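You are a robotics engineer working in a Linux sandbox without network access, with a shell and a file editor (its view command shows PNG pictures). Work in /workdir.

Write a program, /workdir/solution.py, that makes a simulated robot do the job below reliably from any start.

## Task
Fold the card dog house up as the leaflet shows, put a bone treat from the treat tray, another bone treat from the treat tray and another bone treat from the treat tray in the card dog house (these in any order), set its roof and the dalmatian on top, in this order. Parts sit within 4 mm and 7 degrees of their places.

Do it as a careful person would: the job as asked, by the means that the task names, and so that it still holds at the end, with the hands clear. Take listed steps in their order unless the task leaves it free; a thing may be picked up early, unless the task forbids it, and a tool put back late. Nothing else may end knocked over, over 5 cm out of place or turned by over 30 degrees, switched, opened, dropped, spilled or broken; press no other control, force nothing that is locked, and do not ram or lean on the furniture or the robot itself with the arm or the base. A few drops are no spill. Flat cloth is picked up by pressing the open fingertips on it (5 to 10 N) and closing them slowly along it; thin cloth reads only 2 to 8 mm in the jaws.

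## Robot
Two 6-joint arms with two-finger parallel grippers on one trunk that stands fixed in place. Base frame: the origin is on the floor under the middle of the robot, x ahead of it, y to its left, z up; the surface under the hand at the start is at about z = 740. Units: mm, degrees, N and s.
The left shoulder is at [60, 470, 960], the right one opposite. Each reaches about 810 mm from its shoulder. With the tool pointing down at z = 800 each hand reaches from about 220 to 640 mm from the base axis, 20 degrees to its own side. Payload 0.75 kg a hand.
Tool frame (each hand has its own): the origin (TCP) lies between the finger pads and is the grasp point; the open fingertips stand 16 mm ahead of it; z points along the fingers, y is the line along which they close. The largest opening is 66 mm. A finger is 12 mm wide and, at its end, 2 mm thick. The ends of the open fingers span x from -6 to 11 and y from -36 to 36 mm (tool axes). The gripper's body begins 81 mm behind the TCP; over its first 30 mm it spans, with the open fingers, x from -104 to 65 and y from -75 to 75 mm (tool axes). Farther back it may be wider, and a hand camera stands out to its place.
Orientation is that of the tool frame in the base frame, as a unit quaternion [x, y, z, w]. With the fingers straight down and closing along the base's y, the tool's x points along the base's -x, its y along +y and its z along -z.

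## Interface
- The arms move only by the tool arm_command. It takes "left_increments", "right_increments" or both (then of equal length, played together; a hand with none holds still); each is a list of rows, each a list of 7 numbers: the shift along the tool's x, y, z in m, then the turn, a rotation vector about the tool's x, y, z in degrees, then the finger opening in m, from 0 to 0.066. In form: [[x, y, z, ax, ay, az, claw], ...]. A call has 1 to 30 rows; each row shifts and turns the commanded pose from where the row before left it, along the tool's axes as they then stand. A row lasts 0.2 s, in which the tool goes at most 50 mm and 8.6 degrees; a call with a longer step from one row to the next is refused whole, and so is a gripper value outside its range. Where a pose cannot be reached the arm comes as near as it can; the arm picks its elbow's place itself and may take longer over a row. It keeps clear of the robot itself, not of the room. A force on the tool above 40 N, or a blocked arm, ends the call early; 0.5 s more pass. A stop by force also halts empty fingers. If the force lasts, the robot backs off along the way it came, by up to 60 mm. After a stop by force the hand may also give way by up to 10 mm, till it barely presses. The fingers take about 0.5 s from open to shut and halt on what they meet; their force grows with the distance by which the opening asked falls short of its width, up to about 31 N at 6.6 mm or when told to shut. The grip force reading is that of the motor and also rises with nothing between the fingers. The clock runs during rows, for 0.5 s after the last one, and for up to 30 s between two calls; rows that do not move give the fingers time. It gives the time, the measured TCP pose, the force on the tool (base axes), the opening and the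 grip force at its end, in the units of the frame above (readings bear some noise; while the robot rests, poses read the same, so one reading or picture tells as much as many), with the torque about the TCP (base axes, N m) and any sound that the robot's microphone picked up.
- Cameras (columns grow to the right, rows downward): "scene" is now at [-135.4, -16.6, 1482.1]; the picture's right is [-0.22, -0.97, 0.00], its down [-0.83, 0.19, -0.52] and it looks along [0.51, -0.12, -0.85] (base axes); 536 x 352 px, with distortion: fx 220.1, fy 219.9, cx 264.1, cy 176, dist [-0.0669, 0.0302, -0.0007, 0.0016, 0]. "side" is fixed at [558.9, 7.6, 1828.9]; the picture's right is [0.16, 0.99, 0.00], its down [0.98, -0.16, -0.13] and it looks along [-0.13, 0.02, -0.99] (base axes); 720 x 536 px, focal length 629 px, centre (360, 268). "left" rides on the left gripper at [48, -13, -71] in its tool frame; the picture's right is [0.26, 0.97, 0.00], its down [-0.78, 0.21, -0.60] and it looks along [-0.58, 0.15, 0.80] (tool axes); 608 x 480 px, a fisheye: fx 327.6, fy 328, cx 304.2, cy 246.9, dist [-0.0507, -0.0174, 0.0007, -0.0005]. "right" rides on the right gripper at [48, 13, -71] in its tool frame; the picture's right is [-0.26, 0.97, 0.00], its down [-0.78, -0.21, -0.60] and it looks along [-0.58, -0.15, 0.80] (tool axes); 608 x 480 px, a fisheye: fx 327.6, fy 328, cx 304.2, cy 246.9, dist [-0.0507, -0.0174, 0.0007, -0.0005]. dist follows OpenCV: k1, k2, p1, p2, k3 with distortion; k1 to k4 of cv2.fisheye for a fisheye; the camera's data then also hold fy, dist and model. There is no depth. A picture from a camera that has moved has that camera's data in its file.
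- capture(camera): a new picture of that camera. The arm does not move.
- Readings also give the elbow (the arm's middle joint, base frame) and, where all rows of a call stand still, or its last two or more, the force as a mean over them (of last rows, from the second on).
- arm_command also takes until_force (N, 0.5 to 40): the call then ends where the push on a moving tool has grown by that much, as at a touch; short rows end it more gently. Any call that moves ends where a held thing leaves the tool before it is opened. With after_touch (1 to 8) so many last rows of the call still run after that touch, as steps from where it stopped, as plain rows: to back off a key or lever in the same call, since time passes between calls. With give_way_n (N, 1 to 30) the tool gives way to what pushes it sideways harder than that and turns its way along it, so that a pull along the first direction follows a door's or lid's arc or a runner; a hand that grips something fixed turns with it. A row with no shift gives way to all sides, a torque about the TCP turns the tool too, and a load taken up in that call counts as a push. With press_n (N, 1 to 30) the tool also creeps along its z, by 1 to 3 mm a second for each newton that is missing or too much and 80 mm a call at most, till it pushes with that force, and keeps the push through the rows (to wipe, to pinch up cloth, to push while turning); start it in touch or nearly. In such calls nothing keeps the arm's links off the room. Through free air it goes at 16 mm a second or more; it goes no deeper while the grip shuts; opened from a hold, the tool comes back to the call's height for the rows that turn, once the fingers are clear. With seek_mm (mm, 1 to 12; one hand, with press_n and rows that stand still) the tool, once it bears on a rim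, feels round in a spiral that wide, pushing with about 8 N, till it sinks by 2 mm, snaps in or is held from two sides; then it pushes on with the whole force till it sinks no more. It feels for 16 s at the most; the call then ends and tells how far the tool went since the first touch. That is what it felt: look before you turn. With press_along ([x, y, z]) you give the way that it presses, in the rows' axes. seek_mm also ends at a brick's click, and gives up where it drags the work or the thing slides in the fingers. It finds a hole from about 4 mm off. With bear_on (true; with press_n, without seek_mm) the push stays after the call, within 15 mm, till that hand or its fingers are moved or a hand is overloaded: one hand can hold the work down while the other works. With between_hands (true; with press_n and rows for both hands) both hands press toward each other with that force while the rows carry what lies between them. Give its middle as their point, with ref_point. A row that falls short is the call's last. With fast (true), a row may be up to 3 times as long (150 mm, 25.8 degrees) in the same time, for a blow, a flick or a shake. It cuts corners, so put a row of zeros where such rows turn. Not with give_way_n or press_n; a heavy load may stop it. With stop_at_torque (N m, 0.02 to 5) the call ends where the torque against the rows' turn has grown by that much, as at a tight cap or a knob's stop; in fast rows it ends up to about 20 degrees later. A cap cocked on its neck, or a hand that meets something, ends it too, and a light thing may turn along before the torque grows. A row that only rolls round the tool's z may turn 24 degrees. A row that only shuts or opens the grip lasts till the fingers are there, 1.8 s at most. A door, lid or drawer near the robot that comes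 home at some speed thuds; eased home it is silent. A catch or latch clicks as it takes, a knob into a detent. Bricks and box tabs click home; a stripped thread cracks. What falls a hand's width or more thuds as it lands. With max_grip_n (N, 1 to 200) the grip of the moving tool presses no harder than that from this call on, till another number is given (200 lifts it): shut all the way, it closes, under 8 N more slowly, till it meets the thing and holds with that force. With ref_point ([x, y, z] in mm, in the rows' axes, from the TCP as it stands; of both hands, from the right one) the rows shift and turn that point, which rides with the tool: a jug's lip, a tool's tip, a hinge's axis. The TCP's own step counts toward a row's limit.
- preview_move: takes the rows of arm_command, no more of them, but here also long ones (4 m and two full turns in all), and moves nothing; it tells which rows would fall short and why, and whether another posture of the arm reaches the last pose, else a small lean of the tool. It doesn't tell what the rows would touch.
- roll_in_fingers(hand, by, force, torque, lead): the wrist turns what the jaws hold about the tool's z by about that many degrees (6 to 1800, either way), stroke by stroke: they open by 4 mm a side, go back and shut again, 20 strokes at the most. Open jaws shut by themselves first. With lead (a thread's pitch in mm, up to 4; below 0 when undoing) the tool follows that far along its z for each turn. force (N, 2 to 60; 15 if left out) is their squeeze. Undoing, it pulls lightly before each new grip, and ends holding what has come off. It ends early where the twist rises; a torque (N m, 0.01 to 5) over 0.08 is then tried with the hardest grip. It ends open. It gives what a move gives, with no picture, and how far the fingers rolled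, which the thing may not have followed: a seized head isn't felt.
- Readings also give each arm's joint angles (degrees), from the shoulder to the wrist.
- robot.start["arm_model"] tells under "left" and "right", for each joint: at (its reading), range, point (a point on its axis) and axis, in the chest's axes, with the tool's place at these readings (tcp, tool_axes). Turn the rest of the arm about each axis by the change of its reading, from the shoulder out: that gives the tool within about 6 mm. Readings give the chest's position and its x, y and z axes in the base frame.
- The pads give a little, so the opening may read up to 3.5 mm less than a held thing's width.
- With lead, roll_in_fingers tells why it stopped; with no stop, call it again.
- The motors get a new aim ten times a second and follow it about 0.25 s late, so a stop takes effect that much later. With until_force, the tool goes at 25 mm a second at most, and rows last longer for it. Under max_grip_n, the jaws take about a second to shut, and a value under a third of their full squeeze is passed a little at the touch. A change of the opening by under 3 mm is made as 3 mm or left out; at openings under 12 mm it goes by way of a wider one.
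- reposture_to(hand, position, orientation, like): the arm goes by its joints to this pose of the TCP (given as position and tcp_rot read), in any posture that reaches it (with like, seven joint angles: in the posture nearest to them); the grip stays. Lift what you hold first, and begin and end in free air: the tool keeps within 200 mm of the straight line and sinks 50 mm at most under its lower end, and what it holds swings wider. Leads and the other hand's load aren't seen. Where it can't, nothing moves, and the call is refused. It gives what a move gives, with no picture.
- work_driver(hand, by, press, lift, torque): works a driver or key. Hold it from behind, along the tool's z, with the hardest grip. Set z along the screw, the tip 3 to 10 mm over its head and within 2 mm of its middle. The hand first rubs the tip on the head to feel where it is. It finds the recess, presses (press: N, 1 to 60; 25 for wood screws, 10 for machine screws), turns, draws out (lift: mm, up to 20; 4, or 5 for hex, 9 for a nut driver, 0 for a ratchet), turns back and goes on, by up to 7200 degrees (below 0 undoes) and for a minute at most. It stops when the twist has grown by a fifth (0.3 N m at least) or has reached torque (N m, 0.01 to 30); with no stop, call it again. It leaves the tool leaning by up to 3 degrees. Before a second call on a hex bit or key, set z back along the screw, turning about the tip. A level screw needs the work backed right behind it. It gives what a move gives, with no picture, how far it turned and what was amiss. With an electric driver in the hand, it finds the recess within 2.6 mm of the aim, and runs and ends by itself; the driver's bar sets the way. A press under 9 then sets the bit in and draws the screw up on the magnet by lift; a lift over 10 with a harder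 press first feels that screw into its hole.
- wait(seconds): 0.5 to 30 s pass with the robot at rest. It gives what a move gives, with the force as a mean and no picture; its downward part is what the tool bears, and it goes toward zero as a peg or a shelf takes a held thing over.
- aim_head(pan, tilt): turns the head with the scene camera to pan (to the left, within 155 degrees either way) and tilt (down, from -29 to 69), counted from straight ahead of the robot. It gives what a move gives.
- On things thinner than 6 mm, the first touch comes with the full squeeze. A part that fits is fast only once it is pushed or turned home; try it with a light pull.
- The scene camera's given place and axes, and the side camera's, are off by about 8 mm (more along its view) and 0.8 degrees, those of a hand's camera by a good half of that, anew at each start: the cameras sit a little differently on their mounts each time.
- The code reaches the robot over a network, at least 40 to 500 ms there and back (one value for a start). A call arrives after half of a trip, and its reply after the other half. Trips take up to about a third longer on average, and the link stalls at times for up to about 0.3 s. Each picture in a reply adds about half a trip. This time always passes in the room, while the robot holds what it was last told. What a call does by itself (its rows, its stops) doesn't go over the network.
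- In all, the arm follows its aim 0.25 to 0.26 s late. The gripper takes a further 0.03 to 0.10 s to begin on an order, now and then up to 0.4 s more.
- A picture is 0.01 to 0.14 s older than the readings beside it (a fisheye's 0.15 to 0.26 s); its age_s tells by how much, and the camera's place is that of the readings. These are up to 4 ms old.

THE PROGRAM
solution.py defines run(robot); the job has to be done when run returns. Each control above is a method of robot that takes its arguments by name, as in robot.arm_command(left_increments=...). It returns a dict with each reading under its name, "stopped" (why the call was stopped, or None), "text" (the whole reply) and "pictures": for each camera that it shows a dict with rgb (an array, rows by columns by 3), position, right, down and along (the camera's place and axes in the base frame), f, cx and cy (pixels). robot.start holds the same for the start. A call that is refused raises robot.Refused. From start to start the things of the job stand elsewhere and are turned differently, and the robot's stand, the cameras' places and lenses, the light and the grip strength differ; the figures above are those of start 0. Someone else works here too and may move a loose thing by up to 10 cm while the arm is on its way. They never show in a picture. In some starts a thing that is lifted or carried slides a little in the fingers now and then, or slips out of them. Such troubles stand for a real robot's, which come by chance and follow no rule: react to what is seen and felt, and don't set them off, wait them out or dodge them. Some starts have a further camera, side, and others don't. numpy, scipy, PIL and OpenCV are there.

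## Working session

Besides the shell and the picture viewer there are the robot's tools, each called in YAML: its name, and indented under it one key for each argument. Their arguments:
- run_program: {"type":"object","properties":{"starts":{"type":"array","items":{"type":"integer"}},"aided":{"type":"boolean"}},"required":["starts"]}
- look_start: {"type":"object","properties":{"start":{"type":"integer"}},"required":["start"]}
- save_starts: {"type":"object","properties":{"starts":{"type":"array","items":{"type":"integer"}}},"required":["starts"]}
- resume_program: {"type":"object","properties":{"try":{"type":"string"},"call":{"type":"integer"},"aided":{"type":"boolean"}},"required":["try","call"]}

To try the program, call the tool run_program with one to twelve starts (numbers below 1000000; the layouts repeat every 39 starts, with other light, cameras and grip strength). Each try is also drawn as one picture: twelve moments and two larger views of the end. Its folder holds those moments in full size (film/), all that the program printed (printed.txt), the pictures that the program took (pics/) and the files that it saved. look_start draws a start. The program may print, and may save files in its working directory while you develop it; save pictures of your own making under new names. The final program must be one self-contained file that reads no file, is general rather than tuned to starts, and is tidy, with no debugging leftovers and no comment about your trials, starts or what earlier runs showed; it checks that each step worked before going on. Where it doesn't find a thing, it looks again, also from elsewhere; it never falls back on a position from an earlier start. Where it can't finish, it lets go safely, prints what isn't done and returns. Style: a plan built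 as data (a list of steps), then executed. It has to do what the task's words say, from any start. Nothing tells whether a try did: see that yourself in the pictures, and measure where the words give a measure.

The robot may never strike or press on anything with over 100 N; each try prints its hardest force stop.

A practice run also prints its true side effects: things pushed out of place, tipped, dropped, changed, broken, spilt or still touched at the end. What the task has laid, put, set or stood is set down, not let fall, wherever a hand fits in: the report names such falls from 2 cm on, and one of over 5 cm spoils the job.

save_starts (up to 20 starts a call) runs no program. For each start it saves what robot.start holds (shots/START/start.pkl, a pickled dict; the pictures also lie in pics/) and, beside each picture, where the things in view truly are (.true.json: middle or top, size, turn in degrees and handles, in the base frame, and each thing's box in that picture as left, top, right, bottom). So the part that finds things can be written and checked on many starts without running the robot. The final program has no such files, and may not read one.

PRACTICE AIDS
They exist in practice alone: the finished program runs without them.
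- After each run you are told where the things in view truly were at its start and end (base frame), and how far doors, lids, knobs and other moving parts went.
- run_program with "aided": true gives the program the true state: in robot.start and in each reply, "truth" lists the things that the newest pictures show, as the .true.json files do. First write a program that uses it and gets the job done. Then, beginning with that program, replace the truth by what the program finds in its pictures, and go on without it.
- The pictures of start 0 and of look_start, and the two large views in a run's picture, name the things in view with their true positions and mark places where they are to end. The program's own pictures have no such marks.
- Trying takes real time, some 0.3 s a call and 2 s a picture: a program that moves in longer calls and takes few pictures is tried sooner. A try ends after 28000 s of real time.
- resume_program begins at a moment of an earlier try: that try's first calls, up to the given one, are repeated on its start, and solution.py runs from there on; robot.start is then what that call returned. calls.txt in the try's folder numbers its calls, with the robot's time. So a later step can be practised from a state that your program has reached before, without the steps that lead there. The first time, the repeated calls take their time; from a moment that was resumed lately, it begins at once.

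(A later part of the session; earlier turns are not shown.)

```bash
    pickle.dump(st,_log); _log.flush()
after(Body,'picture',_pic)
after(Bench,'survey',lambda b,r,*a:trace(' #%d survey'%b.robot.n,b.house.place,'q%.2f'%b.house.borne_out(r),'room %.0f edge %.0f'%(b.plan.room(b.house.place[None])[0],b.plan.edge),true_house(b)))
after(Bench,'look',lambda b,r,s,h:trace('  #%d look'%b.robot.n,h[0],'q%.2f'%b.house.borne_out(r.posed(b.belief)),true_house(b)) if VERBOSE or b.house.borne_out(r.posed(b.belief))<.75 else 0)
after(House,'measure',lambda b,r,s,c,hinges,ch:trace('  #%d measure'%b.robot.n,hinges[0],'%.1f'%r,np.array([s.fold(*h) for h in hinges]),true_house(b)))
after(globals(),'best_way',lambda b,r,*a:trace('  way',r[0],r[1][0],r[1][-1]))
VERBOSE=0; LAST=99; FIRST=0
_carry_out=carry_out
def carry_out(b,title,*a):
    k=[s[0] for s in STEPS].index(title)
    if k<FIRST or k>LAST: return True
    mark(b,'s%d'%k); t=time.time(); r=_carry_out(b,title,*a)
    trace('STEP',k,title,r,'calls',b.robot.n,'clock',b.robot.clock,'real %.0f'%(time.time()-t)); return r
_init=Bench.__init__
def _init2(b,robot):
    st=pickle.loads(zlib.decompress(base64.b64decode(STATE))) if STATE else None
    _init(b,Spy(robot,st['n'] if st else 0)); BENCH[0]=b
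    if st: restore(b,st)
Bench.__init__=_init2
_run=run
def run(robot):
    try: _run(robot)
    except Exception: print(traceback.format_exc()[-900:])
    mark(BENCH[0],'end')
E
cat > dev/mk.sh <<'E'
#!/bin/bash
# mk.sh [-s state] [-c code] files...
cd /workdir; S=""; C=""
if [ "$1" = "-s" ]; then S=$(cat $2); N=$(basename $2 .state); case $N in s[0-9]*) C="FIRST=${N#s}";; esac; shift 2; fi
if [ "$1" = "-c" ]; then C="$C
$2"; shift 2; fi
(cat src/[a-z]_*.py; echo "STATE='$S'"; cat dev/harness.py "$@"; echo "$C") > solution.py; python3 -m py_compile solution.py
E
cat > dev/lib.py <<'E'
import sys,glob,pickle,json,os,time
_src=''.join(open(f).read() for f in sorted(glob.glob('/workdir/src/[a-z]_*.py')))
exec(compile(_src,'src','exec'))
_h=open('/workdir/dev/harness.py').read()
exec(_h[_h.index('def plain'):_h.index('def mark')])
np.set_printoptions(precision=1, suppress=True, linewidth=200)
sys.path.insert(0,'/workdir/dev')
from truth import things
def start(s): return pickle.load(open(f'/workdir/shots/{s}/start.pkl','rb'))
def log(run):
    f=open(glob.glob(f'/workdir/runs/{run}*')[0]+'/log.pkl','rb'); L={}
    while True:
        try: l=pickle.load(f)
        except EOFError: return L
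        L[l['n']]=l
def pic(l): p=dict(l['pic']); p['rgb']=cv2.imdecode(p['rgb'],1); return p
class Dummy:
    def __init__(s,st): s.start=st
_S0=None
def bench_at(l):
    global _S0
    _S0=_S0 or start(0)
    b=Bench(Dummy(_S0)); st=copy.deepcopy({k:l[k] for k in('belief','arms','rest')}); restore(b,st)
    return b,View(Camera(pic(l)),b.arms.get(l['cam']))
def show(ims,cols,out='/workdir/v/a.png',sc=1):
    ims=[cv2.resize(np.ascontiguousarray(i[...,::-1]),None,fx=sc,fy=sc,interpolation=cv2.INTER_AREA if sc<1 else cv2.INTER_CUBIC) for i in ims]
    H=max(i.shape[0] for i in ims);W=max(i.shape[1] for i in ims)
    ims=[cv2.copyMakeBorder(i,0,H-i.shape[0],0,W-i.shape[1],0) for i in ims]
    while len(ims)%cols: ims.append(ims[0]*0)
    cv2.imwrite(out,np.vstack([np.hstack(ims[i:i+cols]) for i in range(0,len(ims),cols)]))
E
cat > dev/sh.py <<'E'
from lib import *
# sh.py RUN cols scale n...
L=log(sys.argv[1])
if len(sys.argv)<3: print(' '.join('%d%s:%s'%(n,l['cam'][0],l['tag'][-1]) for n,l in L.items())); sys.exit()
ims=[]
for n in sys.argv[4:]:
    n=min(L,key=lambda k:abs(k-int(n))); l=L[n]; im=pic(l)['rgb'].copy()
    if l['cam']=='scene': im=cv2.resize(im[60:300,116:420],None,fx=2,fy=2,interpolation=cv2.INTER_CUBIC)
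    cv2.putText(im,'%d %s'%(n,l['tag'][-1]),(5,22),0,0.8,(255,255,0),2); ims.append(im)
show(ims,int(sys.argv[2]),sc=float(sys.argv[3]))
E
cat > dev/t2.py <<'E'
from lib import *
for s in range(39):
    st=start(s); b=Bench(Dummy(st)); v=View(Camera(st['pictures']['scene'])); t=time.time()
    q=b.relocate(v,300,10,np.arange(-90,91,6)); t1=time.time()-t
    T=things(s)['card dog house']; e=b.house.place-[*T['centre'][:2],T['yaw']]; e[2]=wrap(e[2],180)
    b.plan=Plan(v.posed(b.belief),b.house); sp=folding_spot(b)
    ms=[b.arms[h].margin(on_table(*sp,FLAP_YAW[k])@g.pose) for k,h,g in FOLDING_POSES]
    print(s,'q%.2f'%q,e,'%.1fs'%t1,'edge',b.plan.edge,'spot',sp,'room %.0f'%b.plan.room(sp[None])[0],'margin %.0f at %d'%(min(ms),np.argmin(ms)),'%.1f'%(time.time()-t))
E
cd dev; python3 t2.py
```

```text
0 q0.95 [-14.3  -2.3   1. ] 1.5s edge 222.0 spot [442.  48.] room 200 margin 8 at 4 1.5
1 q0.95 [-0.6 -4.4 -0.2] 1.4s edge 222.0 spot [370. -48.] room 201 margin 12 at 5 1.5
2 q0.96 [-0.6  8.9  1.1] 1.4s edge 218.0 spot [390.4  -1.1] room 206 margin 12 at 8 1.5
3 q0.92 [-8.2 15.9  0.2] 1.4s edge 226.0 spot [394. -32.] room 200 margin 12 at 5 1.5
4 q0.96 [-12.3  -3.6   0.5] 1.4s edge 226.0 spot [410.7  70.4] room 234 margin 10 at 4 1.5
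5 q0.94 [ 3.3 -1.1  0.9] 1.4s edge 226.0 spot [410.  32.] room 198 margin 13 at 8 1.5
6 q0.73 [ 1.1 11.9 -0.4] 1.3s edge 222.0 spot [346.  32.] room 201 margin 7 at 8 1.4
7 q0.95 [-4.5 -9.1 -1. ] 1.2s edge 214.0 spot [402.   8.] room 201 margin 13 at 8 1.3
8 q0.72 [-9.4  3.4  1.1] 1.2s edge 210.0 spot [402. -24.] room 204 margin 12 at 5 1.3
9 q0.96 [-12.6  -1.1   1. ] 1.2s edge 206.0 spot [386.  24.] room 201 margin 11 at 8 1.3
10 q0.92 [ -6.1 -12.6  -0.4] 1.3s edge 234.0 spot [410. -16.] room 204 margin 12 at 5 1.4
11 q0.91 [-18.7   0.6  -1.2] 1.3s edge 202.8 spot [402. -56.] room 201 margin 5 at 5 1.4
12 q0.93 [-7.5  6.8  0.5] 1.3s edge 230.0 spot [408.5  76.8] room 206 margin 9 at 4 1.4
13 q0.88 [-2.3 -1.8 -1.2] 1.3s edge 226.0 spot [338. -32.] room 199 margin 8 at 8 1.4
14 q0.97 [ 0.4  1.1 -0.1] 1.3s edge 218.0 spot [370. 112.] room 200 margin 9 at 4 1.4
15 q0.96 [-7.7 19.  -0.2] 1.2s edge 210.0 spot [330. -48.] room 208 margin 8 at 8 1.3
16 q0.94 [ 0.9 -2.5 -0.1] 1.3s edge 222.0 spot [426. -40.] room 218 margin 4 at 5 1.3
17 q0.93 [-12.6  -2.2  -0.4] 1.3s edge 206.0 spot [336.4  -1.2] room 230 margin 7 at 8 1.4
18 q0.84 [-3.2  1.5 -0.6] 1.2s edge 222.0 spot [394. 104.] room 201 margin 5 at 4 1.3
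19 q0.95 [-7.2 -0.3  0.7] 1.3s edge 230.0 spot [458.  -8.] room 199 margin 5 at 5 1.3
20 q0.91 [ 6.2 -8.3 -0.1] 1.3s edge 226.0 spot [410.  88.] room 208 margin 5 at 4 1.4
21 q0.88 [  2.3 -14.4  -0.8] 1.4s edge 290.0 spot [418. -40.] room 201 margin 6 at 5 1.5
22 q0.96 [-1.  11.3  0.9] 1.4s edge 218.0 spot [370.  88.] room 204 margin 9 at 8 1.4
23 q0.80 [-9.7  3.4 -0.1] 1.4s edge 206.0 spot [386.  32.] room 201 margin 11 at 8 1.5
24 q0.96 [-11.6  -7.    0.4] 1.3s edge 206.0 spot [356.4 115. ] room 211 margin 9 at 8 1.4
25 q0.90 [5.7 6.4 0. ] 1.4s edge 246.0 spot [444.7  42.4] room 211 margin 8 at 4 1.4
26 q0.63 [3.6 6.2 0.8] 1.4s edge 246.0 spot [458.  -8.] room 205 margin 5 at 5 1.5
27 q0.90 [12.6  4.1 -0.5] 1.5s edge 234.0 spot [442.  32.] room 201 margin 11 at 4 1.5
28 q0.90 [-11.8   0.4  -0.3] 1.6s edge 214.0 spot [318.2 157.4] room 168 margin 3 at 0 1.7
29 q0.64 [0.7 4.6 0. ] 1.6s edge 222.0 spot [373.7  49.6] room 224 margin 9 at 8 1.7
30 q0.71 [ 6.  14.6  0.8] 1.5s edge 230.0 spot [401.  -40.4] room 200 margin 9 at 5 1.6
31 q0.97 [-0.6 14.7  1. ] 1.5s edge 218.0 spot [410.  64.] room 200 margin 12 at 4 1.6
32 q0.91 [-2.3  5.3 -0.8] 1.5s edge 286.0 spot [466.   0.] room 190 margin 5 at 5 1.6
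33 q0.73 [-6.8 -6.4 -1.1] 1.6s edge 234.0 spot [434. -32.] room 201 margin 4 at 5 1.7
34 q0.92 [0.4 2.7 0.1] 1.5s edge 222.0 spot [410.  56.] room 204 margin 13 at 4 1.6
35 q0.94 [-0.3 14.9  0. ] 1.4s edge 222.0 spot [362.  96.] room 199 margin 9 at 8 1.5
36 q0.95 [ 3.3 -8.5  0.2] 1.6s edge 290.0 spot [458.  -8.] room 214 margin 5 at 5 1.7
37 q0.89 [-12.9  14.2  -0.1] 1.5s edge 206.0 spot [338.  -8.] room 201 margin 7 at 8 1.6
38 q0.92 [0.6 6.5 0.5] 1.7s edge 226.0 spot [410.  16.] room 201 margin 14 at 8 1.8
```

```bash
cd /workdir && ls && wc -l src/*.py dev/*.py && cat dev/mk.sh && cat src/a_geom.py src/b_camera.py
```

```text
__pycache__
dev
pics
runs
shots
solution.py
src
start0
v
   156 src/a_geom.py
   176 src/b_camera.py
   271 src/c_arm.py
   101 src/d_house.py
   158 src/e_see.py
    65 src/f_room.py
   101 src/h_bench.py
   115 src/i_shift.py
   241 src/j_fold.py
    53 src/z_plan.py
    46 dev/an.py
    20 dev/an2.py
    38 dev/base0.py
    45 dev/bot.py
    43 dev/cam.py
    16 dev/dog0.py
     2 dev/e10.py
    22 dev/e11.py
    12 dev/e12.py
    20 dev/e13.py
    17 dev/e2.py
    15 dev/e3.py
    27 dev/e4.py
    18 dev/e5.py
    23 dev/e6.py
    12 dev/e7.py
    16 dev/e8.py
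    14 dev/e9.py
    44 dev/exp.py
    35 dev/fing.py
    98 dev/fit.py
    14 dev/geo.py
    95 dev/harness.py
    33 dev/kin.py
    69 dev/lab.py
    30 dev/lib.py
    11 dev/mont.py
   213 dev/prim.py
   130 dev/prim_old.py
    10 dev/rect.py
    56 dev/roof0.py
    10 dev/sh.py
    27 dev/t.py
     8 dev/t2.py
    12 dev/table.py
     3 dev/tl.py
    13 dev/top.py
    14 dev/top2.py
     8 dev/truth.py
    20 dev/tv1.py
  2796 total
#!/bin/bash
# mk.sh [-s state] [-c code] files...
cd /workdir; S=""; C=""
if [ "$1" = "-s" ]; then S=$(cat $2); N=$(basename $2 .state); case $N in s[0-9]*) C="FIRST=${N#s}";; esac; shift 2; fi
if [ "$1" = "-c" ]; then C="$C
$2"; shift 2; fi
(cat src/[a-z]_*.py; echo "STATE='$S'"; cat dev/harness.py "$@"; echo "$C") > solution.py; python3 -m py_compile solution.py
"""Folds the card dog house, fills it with three treats, and sets its roof and the dalmatian on top."""
import copy
import itertools

import cv2
import numpy as np
from scipy.ndimage import gaussian_filter1d
from scipy.optimize import least_squares
from scipy.spatial.transform import Rotation

# ---------------------------------------------------------------- geometry (mm, degrees)

TABLE = 740.0
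UP = np.array([0.0, 0.0, 1.0])


def vec(*values):
    return np.array(values, float)


def unit(v):
    v = np.asarray(v, float)
    return v / (np.linalg.norm(v, axis=-1, keepdims=True) + 1e-12)


def sin(a):
    return np.sin(np.radians(a))


def cos(a):
    return np.cos(np.radians(a))


def atan2(y, x):
    return np.degrees(np.arctan2(y, x))


def wrap(a, period=360.0):
    return (a + period / 2) % period - period / 2


def rx(a):
    c, s = cos(a), sin(a)
    return np.array([[1, 0, 0], [0, c, -s], [0, s, c]])


def ry(a):
    c, s = cos(a), sin(a)
    return np.array([[c, 0, s], [0, 1, 0], [-s, 0, c]])


def rz(a):
    c, s = cos(a), sin(a)
    return np.array([[c, -s, 0], [s, c, 0], [0, 0, 1]])


def rot(rotvec):
    return cv2.Rodrigues(np.radians(np.asarray(rotvec, float)))[0]


def rotvec(R):
    return Rotation.from_matrix(R).as_rotvec(degrees=True)


def aim(z, x):
    """The axes with this z, and with x as near to the given direction as may be."""
    z = unit(z)
    x = unit(np.asarray(x, float) - z * np.dot(x, z))
    return np.column_stack([x, np.cross(z, x), z])


class Frame:
    """A rigid pose: origin p and axes R."""

    def __init__(self, p=(0, 0, 0), R=np.eye(3)):
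        self.p, self.R = np.array(p, float), np.array(R, float)

    def __matmul__(self, other):
        return Frame(self.p + self.R @ other.p, self.R @ other.R)

    def __call__(self, points):
        return np.asarray(points, float) @ self.R.T + self.p

    def inv(self):
        return Frame(-self.R.T @ self.p, self.R.T)

    def shifted(self, d):
        return Frame(self.p + d, self.R)

    def nudged(self, six):
        """Shifted by the first three numbers and turned about its origin by the last three."""
        return Frame(self.p + six[:3], rot(six[3:]) @ self.R)

    def towards(self, other, share):
        return Frame(self.p + share * (other.p - self.p), self.R @ rot(share * rotvec(self.R.T @ other.R)))


def hinged(point, R):
    """The motion that turns by R about a point."""
    return Frame(np.asarray(point, float) - R @ point, R)


# ---------------------------------------------------------------- arm kinematics

SIDE = {"left": 1, "right": -1}
UPPER_ARM, FOREARM, HAND, ELBOW_SET = 305.9, 300.0, 200.0, 11.23
JOINT_LOW = vec(-170, -100, 14, -170, 12, -170)
JOINT_HIGH = vec(170, 68, 170, 170, 122, 170)
REACH = 596.0


def shoulder(hand):
    return vec(60, 470 * SIDE[hand], 960)


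def links(hand, q):
    """The frames at the elbow, at the wrist and at the TCP."""
    s = SIDE[hand]
    R = rz(-s * q[0]) @ ry(q[1])
    elbow = Frame(shoulder(hand) + R @ vec(59.55, 0, 300), R @ ry(q[2]))
    wrist = Frame(elbow([0, 0, FOREARM]), elbow.R @ rz(-s * q[3]) @ ry(q[4]))
    return elbow, wrist, Frame(wrist([0, 0, HAND]), wrist.R @ rz(-s * q[5]))


def forward(hand, q):
    return links(hand, q)[2]


def inverse(hand, pose):
    """The joint angles for a pose, and the distance from shoulder to wrist that it needs."""
    s = SIDE[hand]
    w = pose.p - HAND * pose.R[:, 2] - shoulder(hand)
    reach = np.linalg.norm(w)
    d = min(reach, UPPER_ARM + FOREARM - 0.01)
    raised = np.degrees(np.arccos((UPPER_ARM ** 2 + d * d - FOREARM ** 2) / (2 * UPPER_ARM * d)))
    bent = 180 - np.degrees(np.arccos((UPPER_ARM ** 2 + FOREARM ** 2 - d * d) / (2 * UPPER_ARM * FOREARM)))
    azimuth = atan2(w[1], w[0])
    q1, q2 = np.degrees(np.arccos(w[2] / reach)) - raised - ELBOW_SET, bent + ELBOW_SET
    M = (rz(azimuth) @ ry(q1 + q2)).T @ pose.R
    pitch = np.degrees(np.arccos(np.clip(M[2, 2], -1, 1)))
    return vec(-s * azimuth, q1, q2, -s * atan2(M[1, 2], M[0, 2]), pitch, -s * atan2(M[2, 1], -M[2, 0])), reach


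def joint_axes(hand, q):
    """Each joint's axis and a point on it."""
    s = SIDE[hand]
    elbow, wrist, _ = links(hand, q)
    axes = [-s * UP, elbow.R[:, 1], elbow.R[:, 1], -s * elbow.R[:, 2], wrist.R[:, 1], -s * wrist.R[:, 2]]
    return np.array(axes), np.array([shoulder(hand)] * 2 + [elbow.p] + [wrist.p] * 3)


def levers(hand, q, point):
    """The way that a point of the tool goes per radian of each joint."""
    axes, origins = joint_axes(hand, q)
    return np.cross(axes, point - origins)


# ---------------------------------------------------------------- cameras

class Camera:
    """A picture with its lens and its pose (x right, y down, z along the view)."""

    def __init__(self, picture):
        u, _, vt = np.linalg.svd(np.array([picture["right"], picture["down"], picture["along"]], float).T)
        self.pose = Frame(picture["position"], u @ vt)
        self.f = vec(picture["f"], picture.get("fy", picture["f"]))
        self.centre = vec(picture["cx"], picture["cy"])
        self.fisheye = picture.get("model") == "fisheye"
        self.k = np.array(picture.get("dist", [0] * 5), float)
        self.rgb = np.asarray(picture["rgb"])
        self.cache = {}

    def at(self, pose):
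        other = copy.copy(self)
        other.pose = pose
        return other

    def project(self, points):
        Q = (np.asarray(points, float) - self.pose.p) @ self.pose.R
        k = self.k
        if self.fisheye:
            r = np.hypot(Q[..., 0], Q[..., 1]) + 1e-9
            t = np.minimum(np.arctan2(r, Q[..., 2]), 1.45)
            t2 = t * t
            ab = Q[..., :2] * (t * (1 + t2 * (k[0] + t2 * (k[1] + t2 * (k[2] + t2 * k[3])))) / r)[..., None]
        else:
            ab = self._distort(np.clip(Q[..., :2] / np.maximum(Q[..., 2:], 1e-3), -2, 2))
        return ab * self.f + self.centre

    def _distort(self, ab):
        k, a, b = self.k, ab[..., 0], ab[..., 1]
        r2 = a * a + b * b
        d = 1 + r2 * (k[0] + r2 * (k[1] + r2 * k[4]))
        return np.stack([a * d + 2 * k[2] * a * b + k[3] * (r2 + 2 * a * a),
                         b * d + k[2] * (r2 + 2 * b * b) + 2 * k[3] * a * b], -1)

    def rays(self, pixels):
        seen = (np.asarray(pixels, float) - self.centre) / self.f
        k = self.k
        if self.fisheye:
            r = np.linalg.norm(seen, axis=-1, keepdims=True) + 1e-9
            t = r.copy()
            for _ in range(8):
                t2 = t * t
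                t = np.minimum(r / (1 + t2 * (k[0] + t2 * (k[1] + t2 * (k[2] + t2 * k[3])))), 1.5)
            local = np.concatenate([seen / r * np.sin(t), np.cos(t)], -1)
        else:
            ab = seen.copy()
            for _ in range(10):
                ab = ab + seen - self._distort(ab)
            local = unit(np.concatenate([ab, np.ones_like(ab[..., :1])], -1))
        return local @ self.pose.R.T

    def on_level(self, pixels, z):
        """Where the pixels' rays meet the level z."""
        rays = self.rays(pixels)
        return self.pose.p + rays * ((z - self.pose.p[2]) / np.minimum(rays[..., 2:], -1e-3))

    def shows(self, points, border=4):
        uv = self.project(points)
        return np.all((uv > border) & (uv < np.array(self.rgb.shape[1::-1]) - 1 - border), -1)

    def across(self, points, tangents, outward):
        """The pixels of edge points, and the picture's directions across the edges, pointing outward."""
        uv = self.project(points)
        t = self.project(points + 0.1 * tangents) - uv
        n = unit(np.stack([-t[:, 1], t[:, 0]], 1))
        flip = np.sum((self.project(points + 0.1 * outward) - uv) * n, 1) < 0
        return uv, np.where(flip[:, None], -n, n)

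    def layer(self, name):
        """A smoothed channel of the picture, or the mask of a material."""
        if not self.cache:
            self.cache.update(materials(self.rgb))
        return self.cache[name]

    def read(self, name, points):
        return sample(self.layer(name), self.project(points))


def materials(rgb):
    smooth = cv2.GaussianBlur(rgb.astype(np.float32), (0, 0), 0.8)
    r, g, b = cv2.split(smooth)
    warm, yellow = (r - g) / (r + g + 8), (r - b) / (r + b + 8)
    masks = {"card": (warm > 0.015) & (warm < 0.2) & (yellow > 0.06) & (r > 55),
             "mat": (warm < -0.07) & (g > 35),
             "roof": (warm > 0.27) & (r > 45) & (g - b < 0.12 * r),
             "treat": (warm > 0.17) & (r > 45) & (g - b > 0.14 * r)}
    layers = {name: mask.astype(np.float32) for name, mask in masks.items()}
    square = np.ones((5, 5), np.uint8)
    high, low = cv2.dilate(r, square), cv2.erode(r, square)
    return {"red": r, "green": g, "grey": smooth.mean(2), "warmth": 200 * warm, **layers,
            "lit": (np.maximum(masks["card"], masks["mat"])).astype(np.float32),
            "contrast": cv2.GaussianBlur(np.minimum((high - low) / (high + 20) / 0.4, 1), (0, 0), 1)}


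def sample(image, uv):
    flat = np.asarray(uv, np.float32).reshape(-1, 2)
    width = 4096
    padded = np.zeros((-(-max(len(flat), 1) // width) * width, 2), np.float32)
    padded[:len(flat)] = flat
    values = cv2.remap(image, padded.reshape(-1, width, 2), None, cv2.INTER_LINEAR)
    return values.reshape(len(padded), *image.shape[2:])[:len(flat)].reshape(uv.shape[:-1] + image.shape[2:])


def scan(uv, n, span):
    """Steps along short lines across edges, and the pixels at these steps."""
    steps = np.arange(-span, span + 0.01, 0.5)
    return steps, uv[:, None] + n[:, None] * steps[:, None]


def slope(image, lines):
    """The rise per pixel along scan lines."""
    return 2 * gaussian_filter1d(sample(image, lines), 1.5, axis=1, order=1, mode="nearest")


def summit(score, steps):
    """The place and height of each row's highest score."""
    i = np.clip(score.argmax(1), 1, len(steps) - 2)
    a, b, c = (score[np.arange(len(i)), i + k] for k in (-1, 0, 1))
    return steps[i] + 0.5 * np.clip(0.5 * (a - c) / np.minimum(a - 2 * b + c, -1e-9), -1, 1), b


# ---------------------------------------------------------------- hand cameras against the fingers

TIP = vec(2.6, 0, 15.6)


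def nominal_mount(hand):
    s = SIDE[hand]
    return Frame(vec(48, -13 * s, -71), aim(vec(-0.5765, 0.1527 * s, 0.8027), vec(0.256 * s, 0.9667, 0)))


def finger_outline(opening):
    """Points, tangents and outward directions of the fingers' outline as the hand's camera sees it."""
    points, outward = [], []
    for s in (1, -1):
        pad = opening / 2 - 0.34
        back, front, share = np.arange(2, 26, 1.5), np.arange(2, 44, 2.5), np.linspace(0.15, 0.85, 8)
        points += [np.stack([7.39 + 0.21 * back, s * (pad + 2.71 + 0.41 * back), TIP[2] - back], 1),
                   np.stack([-2.13 - 0.35 * front, s * (pad + 0.1 * front), TIP[2] - front], 1),
                   np.stack([-2.13 + 9.52 * share, s * pad + 0 * share, TIP[2] + 0 * share], 1)]
        outward += [np.tile(o, (len(p), 1)) for o, p in zip(([0.7, 0.7 * s, 0.3], [-1, 0, 0.3], [0, 0, 1]), points[-3:])]
    return np.vstack(points), np.vstack([np.gradient(p, axis=0) for p in points]), np.vstack(outward)


def find_mount(camera, hand, opening):
    """The camera's pose in the tool frame, and the share of the fingers' outline that bears it out."""
    nominal = nominal_mount(hand)
    points, tangents, outward = finger_outline(opening)
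    grey = camera.layer("grey")
    dark = np.log(np.minimum(cv2.GaussianBlur(grey, (0, 0), 1.3), 75) + 10)
    _, n = camera.at(nominal).across(points, tangents, outward)
    shift = np.zeros(3)
    for step, count in ((1.5, 9), (0.5, 3)):
        axis = step * np.arange(-count, count + 1)
        grid = shift + np.stack(np.meshgrid(axis, axis, axis), -1).reshape(-1, 3)
        uv = camera.at(nominal).project(points - grid[:, None])
        shift = grid[(sample(dark, uv + 3 * n) - sample(dark, uv - 3 * n)).sum(1).argmax()]
    six = np.r_[shift, 0, 0, 0]
    for span in (6, 3):
        uv, n = camera.at(nominal.nudged(six)).across(points, tangents, outward)
        steps, lines = scan(uv, n, span)
        offset, rise = summit(slope(grey, lines) / (1 + (sample(grey, lines - 3 * n[:, None]) / 55) ** 4), steps)
        seen = uv + n * offset[:, None]

        def misfit(x):
            gaps = np.sum((camera.at(nominal.nudged(x)).project(points) - seen) * n, 1)[rise > 5]
            return np.r_[gaps / 0.8, x[:3] / 8, x[3:] / 0.6]
        six = least_squares(misfit, six, loss="cauchy").x
    return nominal.nudged(six), np.sum(np.abs(misfit(six)[:-6]) < 1) / len(points)
```

```bash
cd /workdir && cat src/c_arm.py src/d_house.py
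```

```text
# ---------------------------------------------------------------- what is known

class Belief:
    """Named blocks of numbers with one joint covariance: the arms' errors and the things' poses."""

    def __init__(self):
        self.x, self.P, self.index = np.zeros(0), np.zeros((0, 0)), {}

    def __getitem__(self, name):
        return self.x[self.index[name]]

    def set(self, name, mean, sigma):
        n = len(mean)
        if name not in self.index:
            self.index[name] = np.arange(len(self.x), len(self.x) + n)
            self.x, self.P = np.r_[self.x, np.zeros(n)], np.pad(self.P, (0, n))
        i = self.index[name]
        self.x[i], self.P[i, :], self.P[:, i] = mean, 0, 0
        self.P[i, i] = np.square(sigma)

    def sigma(self, name):
        i = self.index[name]
        return np.sqrt(self.P[i, i])

    def loosen(self, name, sigma):
        i = self.index[name]
        self.P[i, i] += np.square(sigma)

    def fade(self, name, keep, sigma):
        """Lets a block drift back toward zero with the given spread."""
        i = self.index[name]
        self.x[i] *= keep
        self.P[i, :] *= keep
        self.P[:, i] *= keep
        self.loosen(name, np.sqrt(1 - keep ** 2) * np.asarray(sigma))

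    def copy(self):
        return copy.deepcopy(self)

    def adopt(self, other):
        self.x, self.P, self.index = other.x.copy(), other.P.copy(), dict(other.index)

    def refine(self, prior, names, misfit, soft=1.5, rounds=3):
        """Fits the named blocks to residuals (in units of their noise), starting from the present values."""
        i = np.concatenate([self.index[name] for name in names])
        stiffness = np.linalg.inv(prior.P[np.ix_(i, i)])
        for _ in range(rounds):
            r = misfit()
            J = np.empty((len(r), len(i)))
            for column, k in enumerate(i):
                self.x[k] += 0.01
                J[:, column] = (misfit() - r) / 0.01
                self.x[k] -= 0.01
            w = 1 / (1 + (r / soft) ** 2)
            H = J.T @ (J * w[:, None]) + stiffness
            self.x[i] -= np.linalg.solve(H, J.T @ (w * r) + stiffness @ (self.x[i] - prior.x[i]))
        gain = prior.P[:, i] @ stiffness
        self.x = prior.x + gain @ (self.x[i] - prior.x[i])
        P = prior.P - gain @ (prior.P[np.ix_(i, i)] - np.linalg.inv(H)) @ gain.T
        self.P = (P + P.T) / 2


# ---------------------------------------------------------------- one arm

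STICTION = vec(0.13, 0.80, 0.36, 0.22, 0.22, 0.15)      # degrees by which each joint trails its command
SOFTNESS = vec(1.33, 0.22, 0.25, 5.4, 1.5, 5.5)         # degrees per N m
ERROR_MEAN = vec(0, 0, 0, 0, 0, 0, 0.7, 0, 0, 0, 0.38, 0, 0, 0, 0)
ERROR_SIGMA = vec(0.7, 0.4, 0.4, 3, 3, 3, 0.3, 0.3, 1, 0.1, 0.15, 0.3, 5, 5, 3)
PLAY_SIGMA = vec(0.7, 0.7, 0.6, 0.2, 0.2, 0.2)


class Goal:
    """A true pose of the TCP, with the opening (None: as before) and a force to exert at the fingertips."""

    def __init__(self, pose, opening=None, push=(0, 0, 0)):
        self.pose, self.opening, self.push = pose, opening, np.array(push, float)

    def within(self, frame):
        return Goal(frame @ self.pose, self.opening, frame.R @ self.push)

    def shifted(self, d):
        return Goal(self.pose.shifted(d), self.opening, self.push)


def touch(point, R, opening, finger=0, push=(0, 0, 0)):
    """The goal that puts a fingertip (1 or -1 along the tool's y; 0: midway between them) at a point."""
    return Goal(Frame(np.asarray(point, float) - R @ (TIP + vec(0, finger * opening / 2, 0)), R), opening, push)


class Arm:
    """Turns true poses into commands, allowing for the readings' errors, for sag and for friction."""

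    def __init__(self, hand, belief, reply):
        self.hand, self.belief = hand, belief
        self.blocks = [hand + " error", hand + " play"]
        belief.set(self.blocks[0], ERROR_MEAN, ERROR_SIGMA)
        belief.set(self.blocks[1], np.zeros(6), PLAY_SIGMA)
        self.mount = nominal_mount(hand)
        self.read(reply)
        self.command = self.reading
        self.opening = self.width
        self.trim = np.zeros(6)
        self.wanted, self.heading, self.push = self.q.copy(), np.zeros(6), np.zeros(3)
        self.looked_from = self.q.copy()

    def read(self, reply):
        hand = self.hand
        self.reading = Frame(reply[hand + "_position"], Rotation.from_quat(reply[hand + "_tcp_rot"]).as_matrix())
        self.q = inverse(hand, self.reading)[0]
        self.force = np.array(reply[hand + "_ft_force"], float)
        self.width = float(reply[hand + "_gripper_width"])

    def true_pose(self, q, belief=None):
        error, play = ((belief or self.belief)[name] for name in self.blocks)
        pose = forward(self.hand, q + error[:6]) @ Frame(error[6:9], rot(error[9:12]))
        return pose.shifted(error[12:]).nudged(play)

    def joints_for(self, pose):
        error, play = (self.belief[name] for name in self.blocks)
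        plain = pose.nudged(-play).shifted(-error[12:]) @ Frame(error[6:9], rot(error[9:12])).inv()
        q, reach = inverse(self.hand, plain)
        return q - error[:6], reach

    def margin(self, pose):
        """How far inside the arm's range a pose lies; below zero it is out of it."""
        q, reach = self.joints_for(pose)
        return min(np.min(q - JOINT_LOW), np.min(JOINT_HIGH - q), (REACH - reach) / 2)

    @property
    def pose(self):
        return self.true_pose(self.q)

    @property
    def target(self):
        return self.true_pose(self.wanted)

    def lead(self, q, heading, push):
        """The angles by which the command has to lead the joints."""
        tip = forward(self.hand, q)(TIP)
        lever = levers(self.hand, q, tip) / 1000
        sag = vec(0, 0.55 - 1.9 * sin(q[1] + ELBOW_SET), 0, 4.5 * lever[3, 2], -0.7 + 2.5 * lever[4, 2], 0)
        return self.trim + sag + STICTION * heading + SOFTNESS * (lever @ push)

    def step(self, q, push, opening):
        """The rows that take the arm on to these joint angles."""
        change = q - self.wanted
        self.heading = np.where(np.abs(change) > 0.02, np.sign(change), self.heading)
        self.wanted, self.push, self.opening = q, push, opening
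        return forward(self.hand, q + self.lead(q, self.heading, push))

    def learn(self, moved):
        """Corrects the lead by what the joints that moved in free air fell short."""
        self.trim += np.where(moved, 0.7, 0) * np.clip(self.wanted - self.q, -2, 2)


# ---------------------------------------------------------------- both arms

class Stopped(Exception):
    """A move was cut short."""


class Body:
    """The robot: moves, pictures and sounds."""

    def __init__(self, robot):
        self.robot, self.reply, self.belief = robot, robot.start, Belief()
        self.arms = {hand: Arm(hand, self.belief, robot.start) for hand in SIDE}
        self.clicks = 0

    def take(self, reply):
        self.reply = reply
        self.clicks += str(reply.get("heard", "")).count("click")
        for arm in self.arms.values():
            arm.read(reply)
            if "commanded pose is now the measured" in reply["text"]:
                arm.command, arm.wanted, arm.push = arm.reading, arm.q.copy(), np.zeros(3)

    def picture(self, name):
        for arm in self.arms.values():
            way = np.abs(arm.q - arm.looked_from).sum()
            if way > 0.5:
                self.belief.fade(arm.blocks[1], 0.9 * np.exp(-way / 60), PLAY_SIGMA)
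                arm.looked_from = arm.q.copy()
        return Camera(self.robot.capture(camera=name)["pictures"][name])

    def wait(self, seconds):
        self.take(self.robot.wait(seconds=seconds))

    def play(self, tracks, **options):
        """Runs lists of (joint angles, push, opening), one a hand and all equally long, a row for each entry."""
        rows = {hand: [] for hand in tracks}
        for entries in zip(*tracks.values()):
            ends = {hand: self.arms[hand].step(*entry) for hand, entry in zip(tracks, entries)}
            starts = {hand: self.arms[hand].command for hand in tracks}
            parts = max(max(np.linalg.norm(ends[h].p - starts[h].p) / 49,
                            np.linalg.norm(rotvec(starts[h].R.T @ ends[h].R)) / 8.5) for h in tracks)
            parts = max(1, int(np.ceil(parts)))
            for hand in tracks:
                arm = self.arms[hand]
                for k in range(parts):
                    pose = starts[hand].towards(ends[hand], (k + 1) / parts)
                    change, arm.command = arm.command.inv() @ pose, pose
                    rows[hand].append([*map(float, change.p / 1000), *map(float, rotvec(change.R)),
                                       float(np.clip(arm.opening, 0, 66)) / 1000])
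        for first in range(0, len(rows[next(iter(rows))]), 30):
            self.take(self.robot.arm_command(**{h + "_increments": r[first:first + 30] for h, r in rows.items()}, **options))
            if self.reply["stopped"]:
                raise Stopped(self.reply["stopped"])

    def move(self, speed=25, turn=6, rest=0, free=False, options=None, **goals):
        """Takes the hands along straight lines through their goals, by at most speed and turn a row."""
        goals = {hand: way if isinstance(way, list) else [way] for hand, way in goals.items()}
        goals = {hand: [g if isinstance(g, Goal) else Goal(g) for g in way] for hand, way in goals.items()}
        arms = [self.arms[hand] for hand in goals]
        before = {arm.hand: arm.q for arm in arms}
        last = {arm.hand: Goal(arm.target, arm.opening, arm.push) for arm in arms}
        tracks = {hand: [] for hand in goals}
        for stage in zip(*goals.values()):
            count = max(max(np.linalg.norm(g.pose.p - last[h].pose.p) / speed, np.linalg.norm(g.push - last[h].push) / 6,
                            np.linalg.norm(rotvec(g.pose.R.T @ last[h].pose.R)) / turn) for h, g in zip(goals, stage))
            count = max(1, int(np.ceil(count)))
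            for arm, goal in zip(arms, stage):
                start = last[arm.hand]
                opening = start.opening if goal.opening is None else goal.opening
                for share in np.arange(1, count + 1) / count:
                    q, reach = arm.joints_for(start.pose.towards(goal.pose, share))
                    if reach > REACH + 8 or np.any(q < JOINT_LOW - 4) or np.any(q > JOINT_HIGH + 4):
                        raise Stopped(f"out of the {arm.hand} arm's range")
                    tracks[arm.hand].append((q, start.push + share * (goal.push - start.push), opening))
                last[arm.hand] = Goal(goal.pose, opening, goal.push)
        self.play({hand: track + track[-1:] * rest for hand, track in tracks.items()}, **(options or {}))
        if free:
            for arm in arms:
                arm.learn(np.abs(arm.q - before[arm.hand]) > 0.15)

    def swing(self, **goals):
        """Takes the hands to their goals by their joints, slowing toward the end and never sagging on the way."""
        arms = [self.arms[hand] for hand in goals]
        before, ends = [arm.q for arm in arms], [arm.joints_for(goals[arm.hand].pose)[0] for arm in arms]
        count = int(max(max(np.max(np.abs(end - arm.wanted) / vec(4, 4, 5, 7, 6, 8)),
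                            np.linalg.norm(goals[arm.hand].pose.p - arm.target.p) / 38) for arm, end in zip(arms, ends))) + 2
        tracks = {}
        for arm, end in zip(arms, ends):
            opening = arm.opening if goals[arm.hand].opening is None else goals[arm.hand].opening
            floor = min(lowest(arm.hand, arm.true_pose(q)) for q in (arm.wanted, end))
            tracks[arm.hand] = []
            for share in np.r_[np.arange(1, count) / (count - 0.6), 1]:
                q = arm.wanted + share * (end - arm.wanted)
                sag = floor - lowest(arm.hand, arm.true_pose(q))
                if sag > 1:
                    q = np.clip(arm.joints_for(arm.true_pose(q).shifted(sag * UP))[0], q - 25, q + 25)
                tracks[arm.hand].append((q, np.zeros(3), opening))
        self.play(tracks)
        for arm, q in zip(arms, before):
            arm.learn(np.abs(arm.q - q) > 0.15)

    def settle(self, hand, pose, tolerance=0.7, tries=4):
        """Brings a free hand to a pose, joint by joint, and leaves the joints in the middle of their slack."""
        arm = self.arms[hand]
        q = arm.joints_for(pose)[0]
        for _ in range(tries):
            if np.linalg.norm(arm.pose(TIP) - pose(TIP)) < tolerance:
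                break
            before, short = arm.q, q - arm.q
            matters = np.abs(short) * np.linalg.norm(levers(hand, q, pose(TIP)), axis=1).clip(100) / 57.3 > tolerance / 3
            arm.wanted, arm.heading = q, np.where(matters, np.sign(short), 0)
            self.play({hand: [(q, np.zeros(3), arm.opening)] * 2})
            arm.learn(matters | (np.abs(arm.q - before) > 0.15))
        return np.linalg.norm(arm.pose(TIP) - pose(TIP))


# ---------------------------------------------------------------- the card house

CARD = 2.0
GABLE_HINGE, GABLE_APEX = 56.1, 159.3
EAR_HINGE, WALL_HINGE, TOP_HINGE, INNER_HINGE, WALL_END = 68.5, 70.8, 122.8, 127.5, 178.3
ENDS = (-1, 1)
HINGES = ([("gable", sy) for sy in ENDS] + [("ear", sx, sy) for sx in ENDS for sy in ENDS]
          + [(part, sx) for sx in ENDS for part in ("outer", "top", "inner")])


def panel_shapes():
    """Each panel's corners in the flat blank; the door is in the gable at -y."""
    shapes = {("base",): [(WALL_HINGE, -GABLE_HINGE), (WALL_HINGE, GABLE_HINGE),
                          (-WALL_HINGE, GABLE_HINGE), (-WALL_HINGE, -GABLE_HINGE)]}
    for s in ENDS:
        shapes["gable", s] = np.multiply([(-EAR_HINGE, GABLE_HINGE), (EAR_HINGE, GABLE_HINGE), (EAR_HINGE, 112.6),
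                                          (0, GABLE_APEX), (-EAR_HINGE, 112.6)], (1, s))
        for part, x0, y0, x1, y1 in (("outer", WALL_HINGE, 56.3, TOP_HINGE, 56.3), ("top", TOP_HINGE, 53.3, INNER_HINGE, 53),
                                     ("inner", INNER_HINGE, 53, WALL_END, 50.3)):
            shapes[part, s] = np.multiply([(x0, y0), (x0, -y0), (x1, -y1), (x1, y1)], (s, 1))
        for sy in ENDS:
            shapes["ear", s, sy] = np.multiply([(EAR_HINGE, 106.3), (EAR_HINGE, 57.6), (120.3, 58.3), (120.3, 90.3),
                                                (95, 104)], (s, sy))
    return {name: np.c_[np.array(corners, float), np.zeros(len(corners))] for name, corners in shapes.items()}


SHAPES = panel_shapes()


def panel_frames(angles):
    """For each panel, the motion from the flat blank to its place; angles as in HINGES."""
    a = dict(zip(HINGES, angles))
    frames = {("base",): Frame()}
    for s in ENDS:
        frames["gable", s] = hinged(vec(0, s * GABLE_HINGE, 0), rx(s * a["gable", s]))
        for sx in ENDS:
            frames["ear", sx, s] = frames["gable", s] @ hinged(vec(sx * EAR_HINGE, 0, 0), ry(-sx * a["ear", sx, s]))
        chain = Frame()
        for part, x in (("outer", WALL_HINGE), ("top", TOP_HINGE), ("inner", INNER_HINGE)):
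            chain = frames[part, s] = chain @ hinged(vec(s * x, 0, 0), ry(-s * a[part, s]))
    return frames


def within(corners, points):
    """Which points lie over a convex outline."""
    sides, to = np.roll(corners, -1, 0) - corners, points[:, None] - corners
    turn = sides[:, 0] * to[..., 1] - sides[:, 1] * to[..., 0]
    return np.all(turn > 0, 1) | np.all(turn < 0, 1)


def blank_edges(spacing=5.0):
    """Points along the panels' edges and the base's slots: panel, point, tangent, outward direction."""
    rows = []
    for name, corners in SHAPES.items():
        for a, b in zip(corners, np.roll(corners, -1, 0)):
            length, t = np.linalg.norm(b - a), unit(b - a)
            out = np.cross(t, UP) * np.sign(np.cross(t, UP) @ (a - corners.mean(0)))
            count = int((length - 6) / spacing)
            rows += [(name, a + t * s, t, out) for s in np.linspace(3, length - 3, max(count + 1, 0)) if length > 12]
    for sx in ENDS:
        for y in (-38, -33, -27, -22, 22, 27, 33, 38):
            rows += [(("base",), vec(sx * 66.3 + e * 1.7, y, 0), vec(0, 1, 0), vec(-e, 0, 0)) for e in ENDS]
    names = list(SHAPES)
    return (np.array([names.index(r[0]) for r in rows]), *(np.array([r[k] for r in rows]) for k in (1, 2, 3)))


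EDGE_PANEL, EDGE_POINT, EDGE_TANGENT, EDGE_OUT = blank_edges()
EDGE_IS_CUT = ~np.any([within(corners, EDGE_POINT + 3 * EDGE_OUT) for corners in SHAPES.values()], 0)


def on_table(x, y, yaw):
    return Frame(vec(x, y, TABLE + CARD / 2), rz(yaw))


def placed_panels(belief, folds=None):
    """Rotations and origins of all panels, in the order of SHAPES."""
    house, frames = on_table(*belief["house"]), panel_frames(belief["folds"] if folds is None else folds)
    placed = [house @ frames[name] for name in SHAPES]
    return np.array([f.R for f in placed]), np.array([f.p for f in placed])


def on_panels(panels, local, which=slice(None)):
    """Points that belong to the edge points, taken from the flat blank to their places."""
    R, p = (part[EDGE_PANEL[which]] for part in panels)
    return np.einsum("nij,nj->ni", R, local[which]) + p


def turned_with_panels(panels, directions):
    return np.einsum("nij,nj->ni", panels[0][EDGE_PANEL], directions)


def hidden_by_panels(eye, points, panels, skip=-1):
    """Which points lie behind a panel other than their own, seen from the eye."""
    hidden = np.zeros(len(points), bool)
    for k, (corners, R, p) in enumerate(zip(SHAPES.values(), *panels)):
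        e, local = (eye - p) @ R, (points - p) @ R
        share = e[2] / (e[2] - local[:, 2] + 1e-9)
        crossed = within(corners, e + share[:, None] * (local - e))
        hidden |= crossed & (share > 0) & (share < 1) & (np.abs(local[:, 2]) > 1.5) & (skip != k)
    return hidden
```

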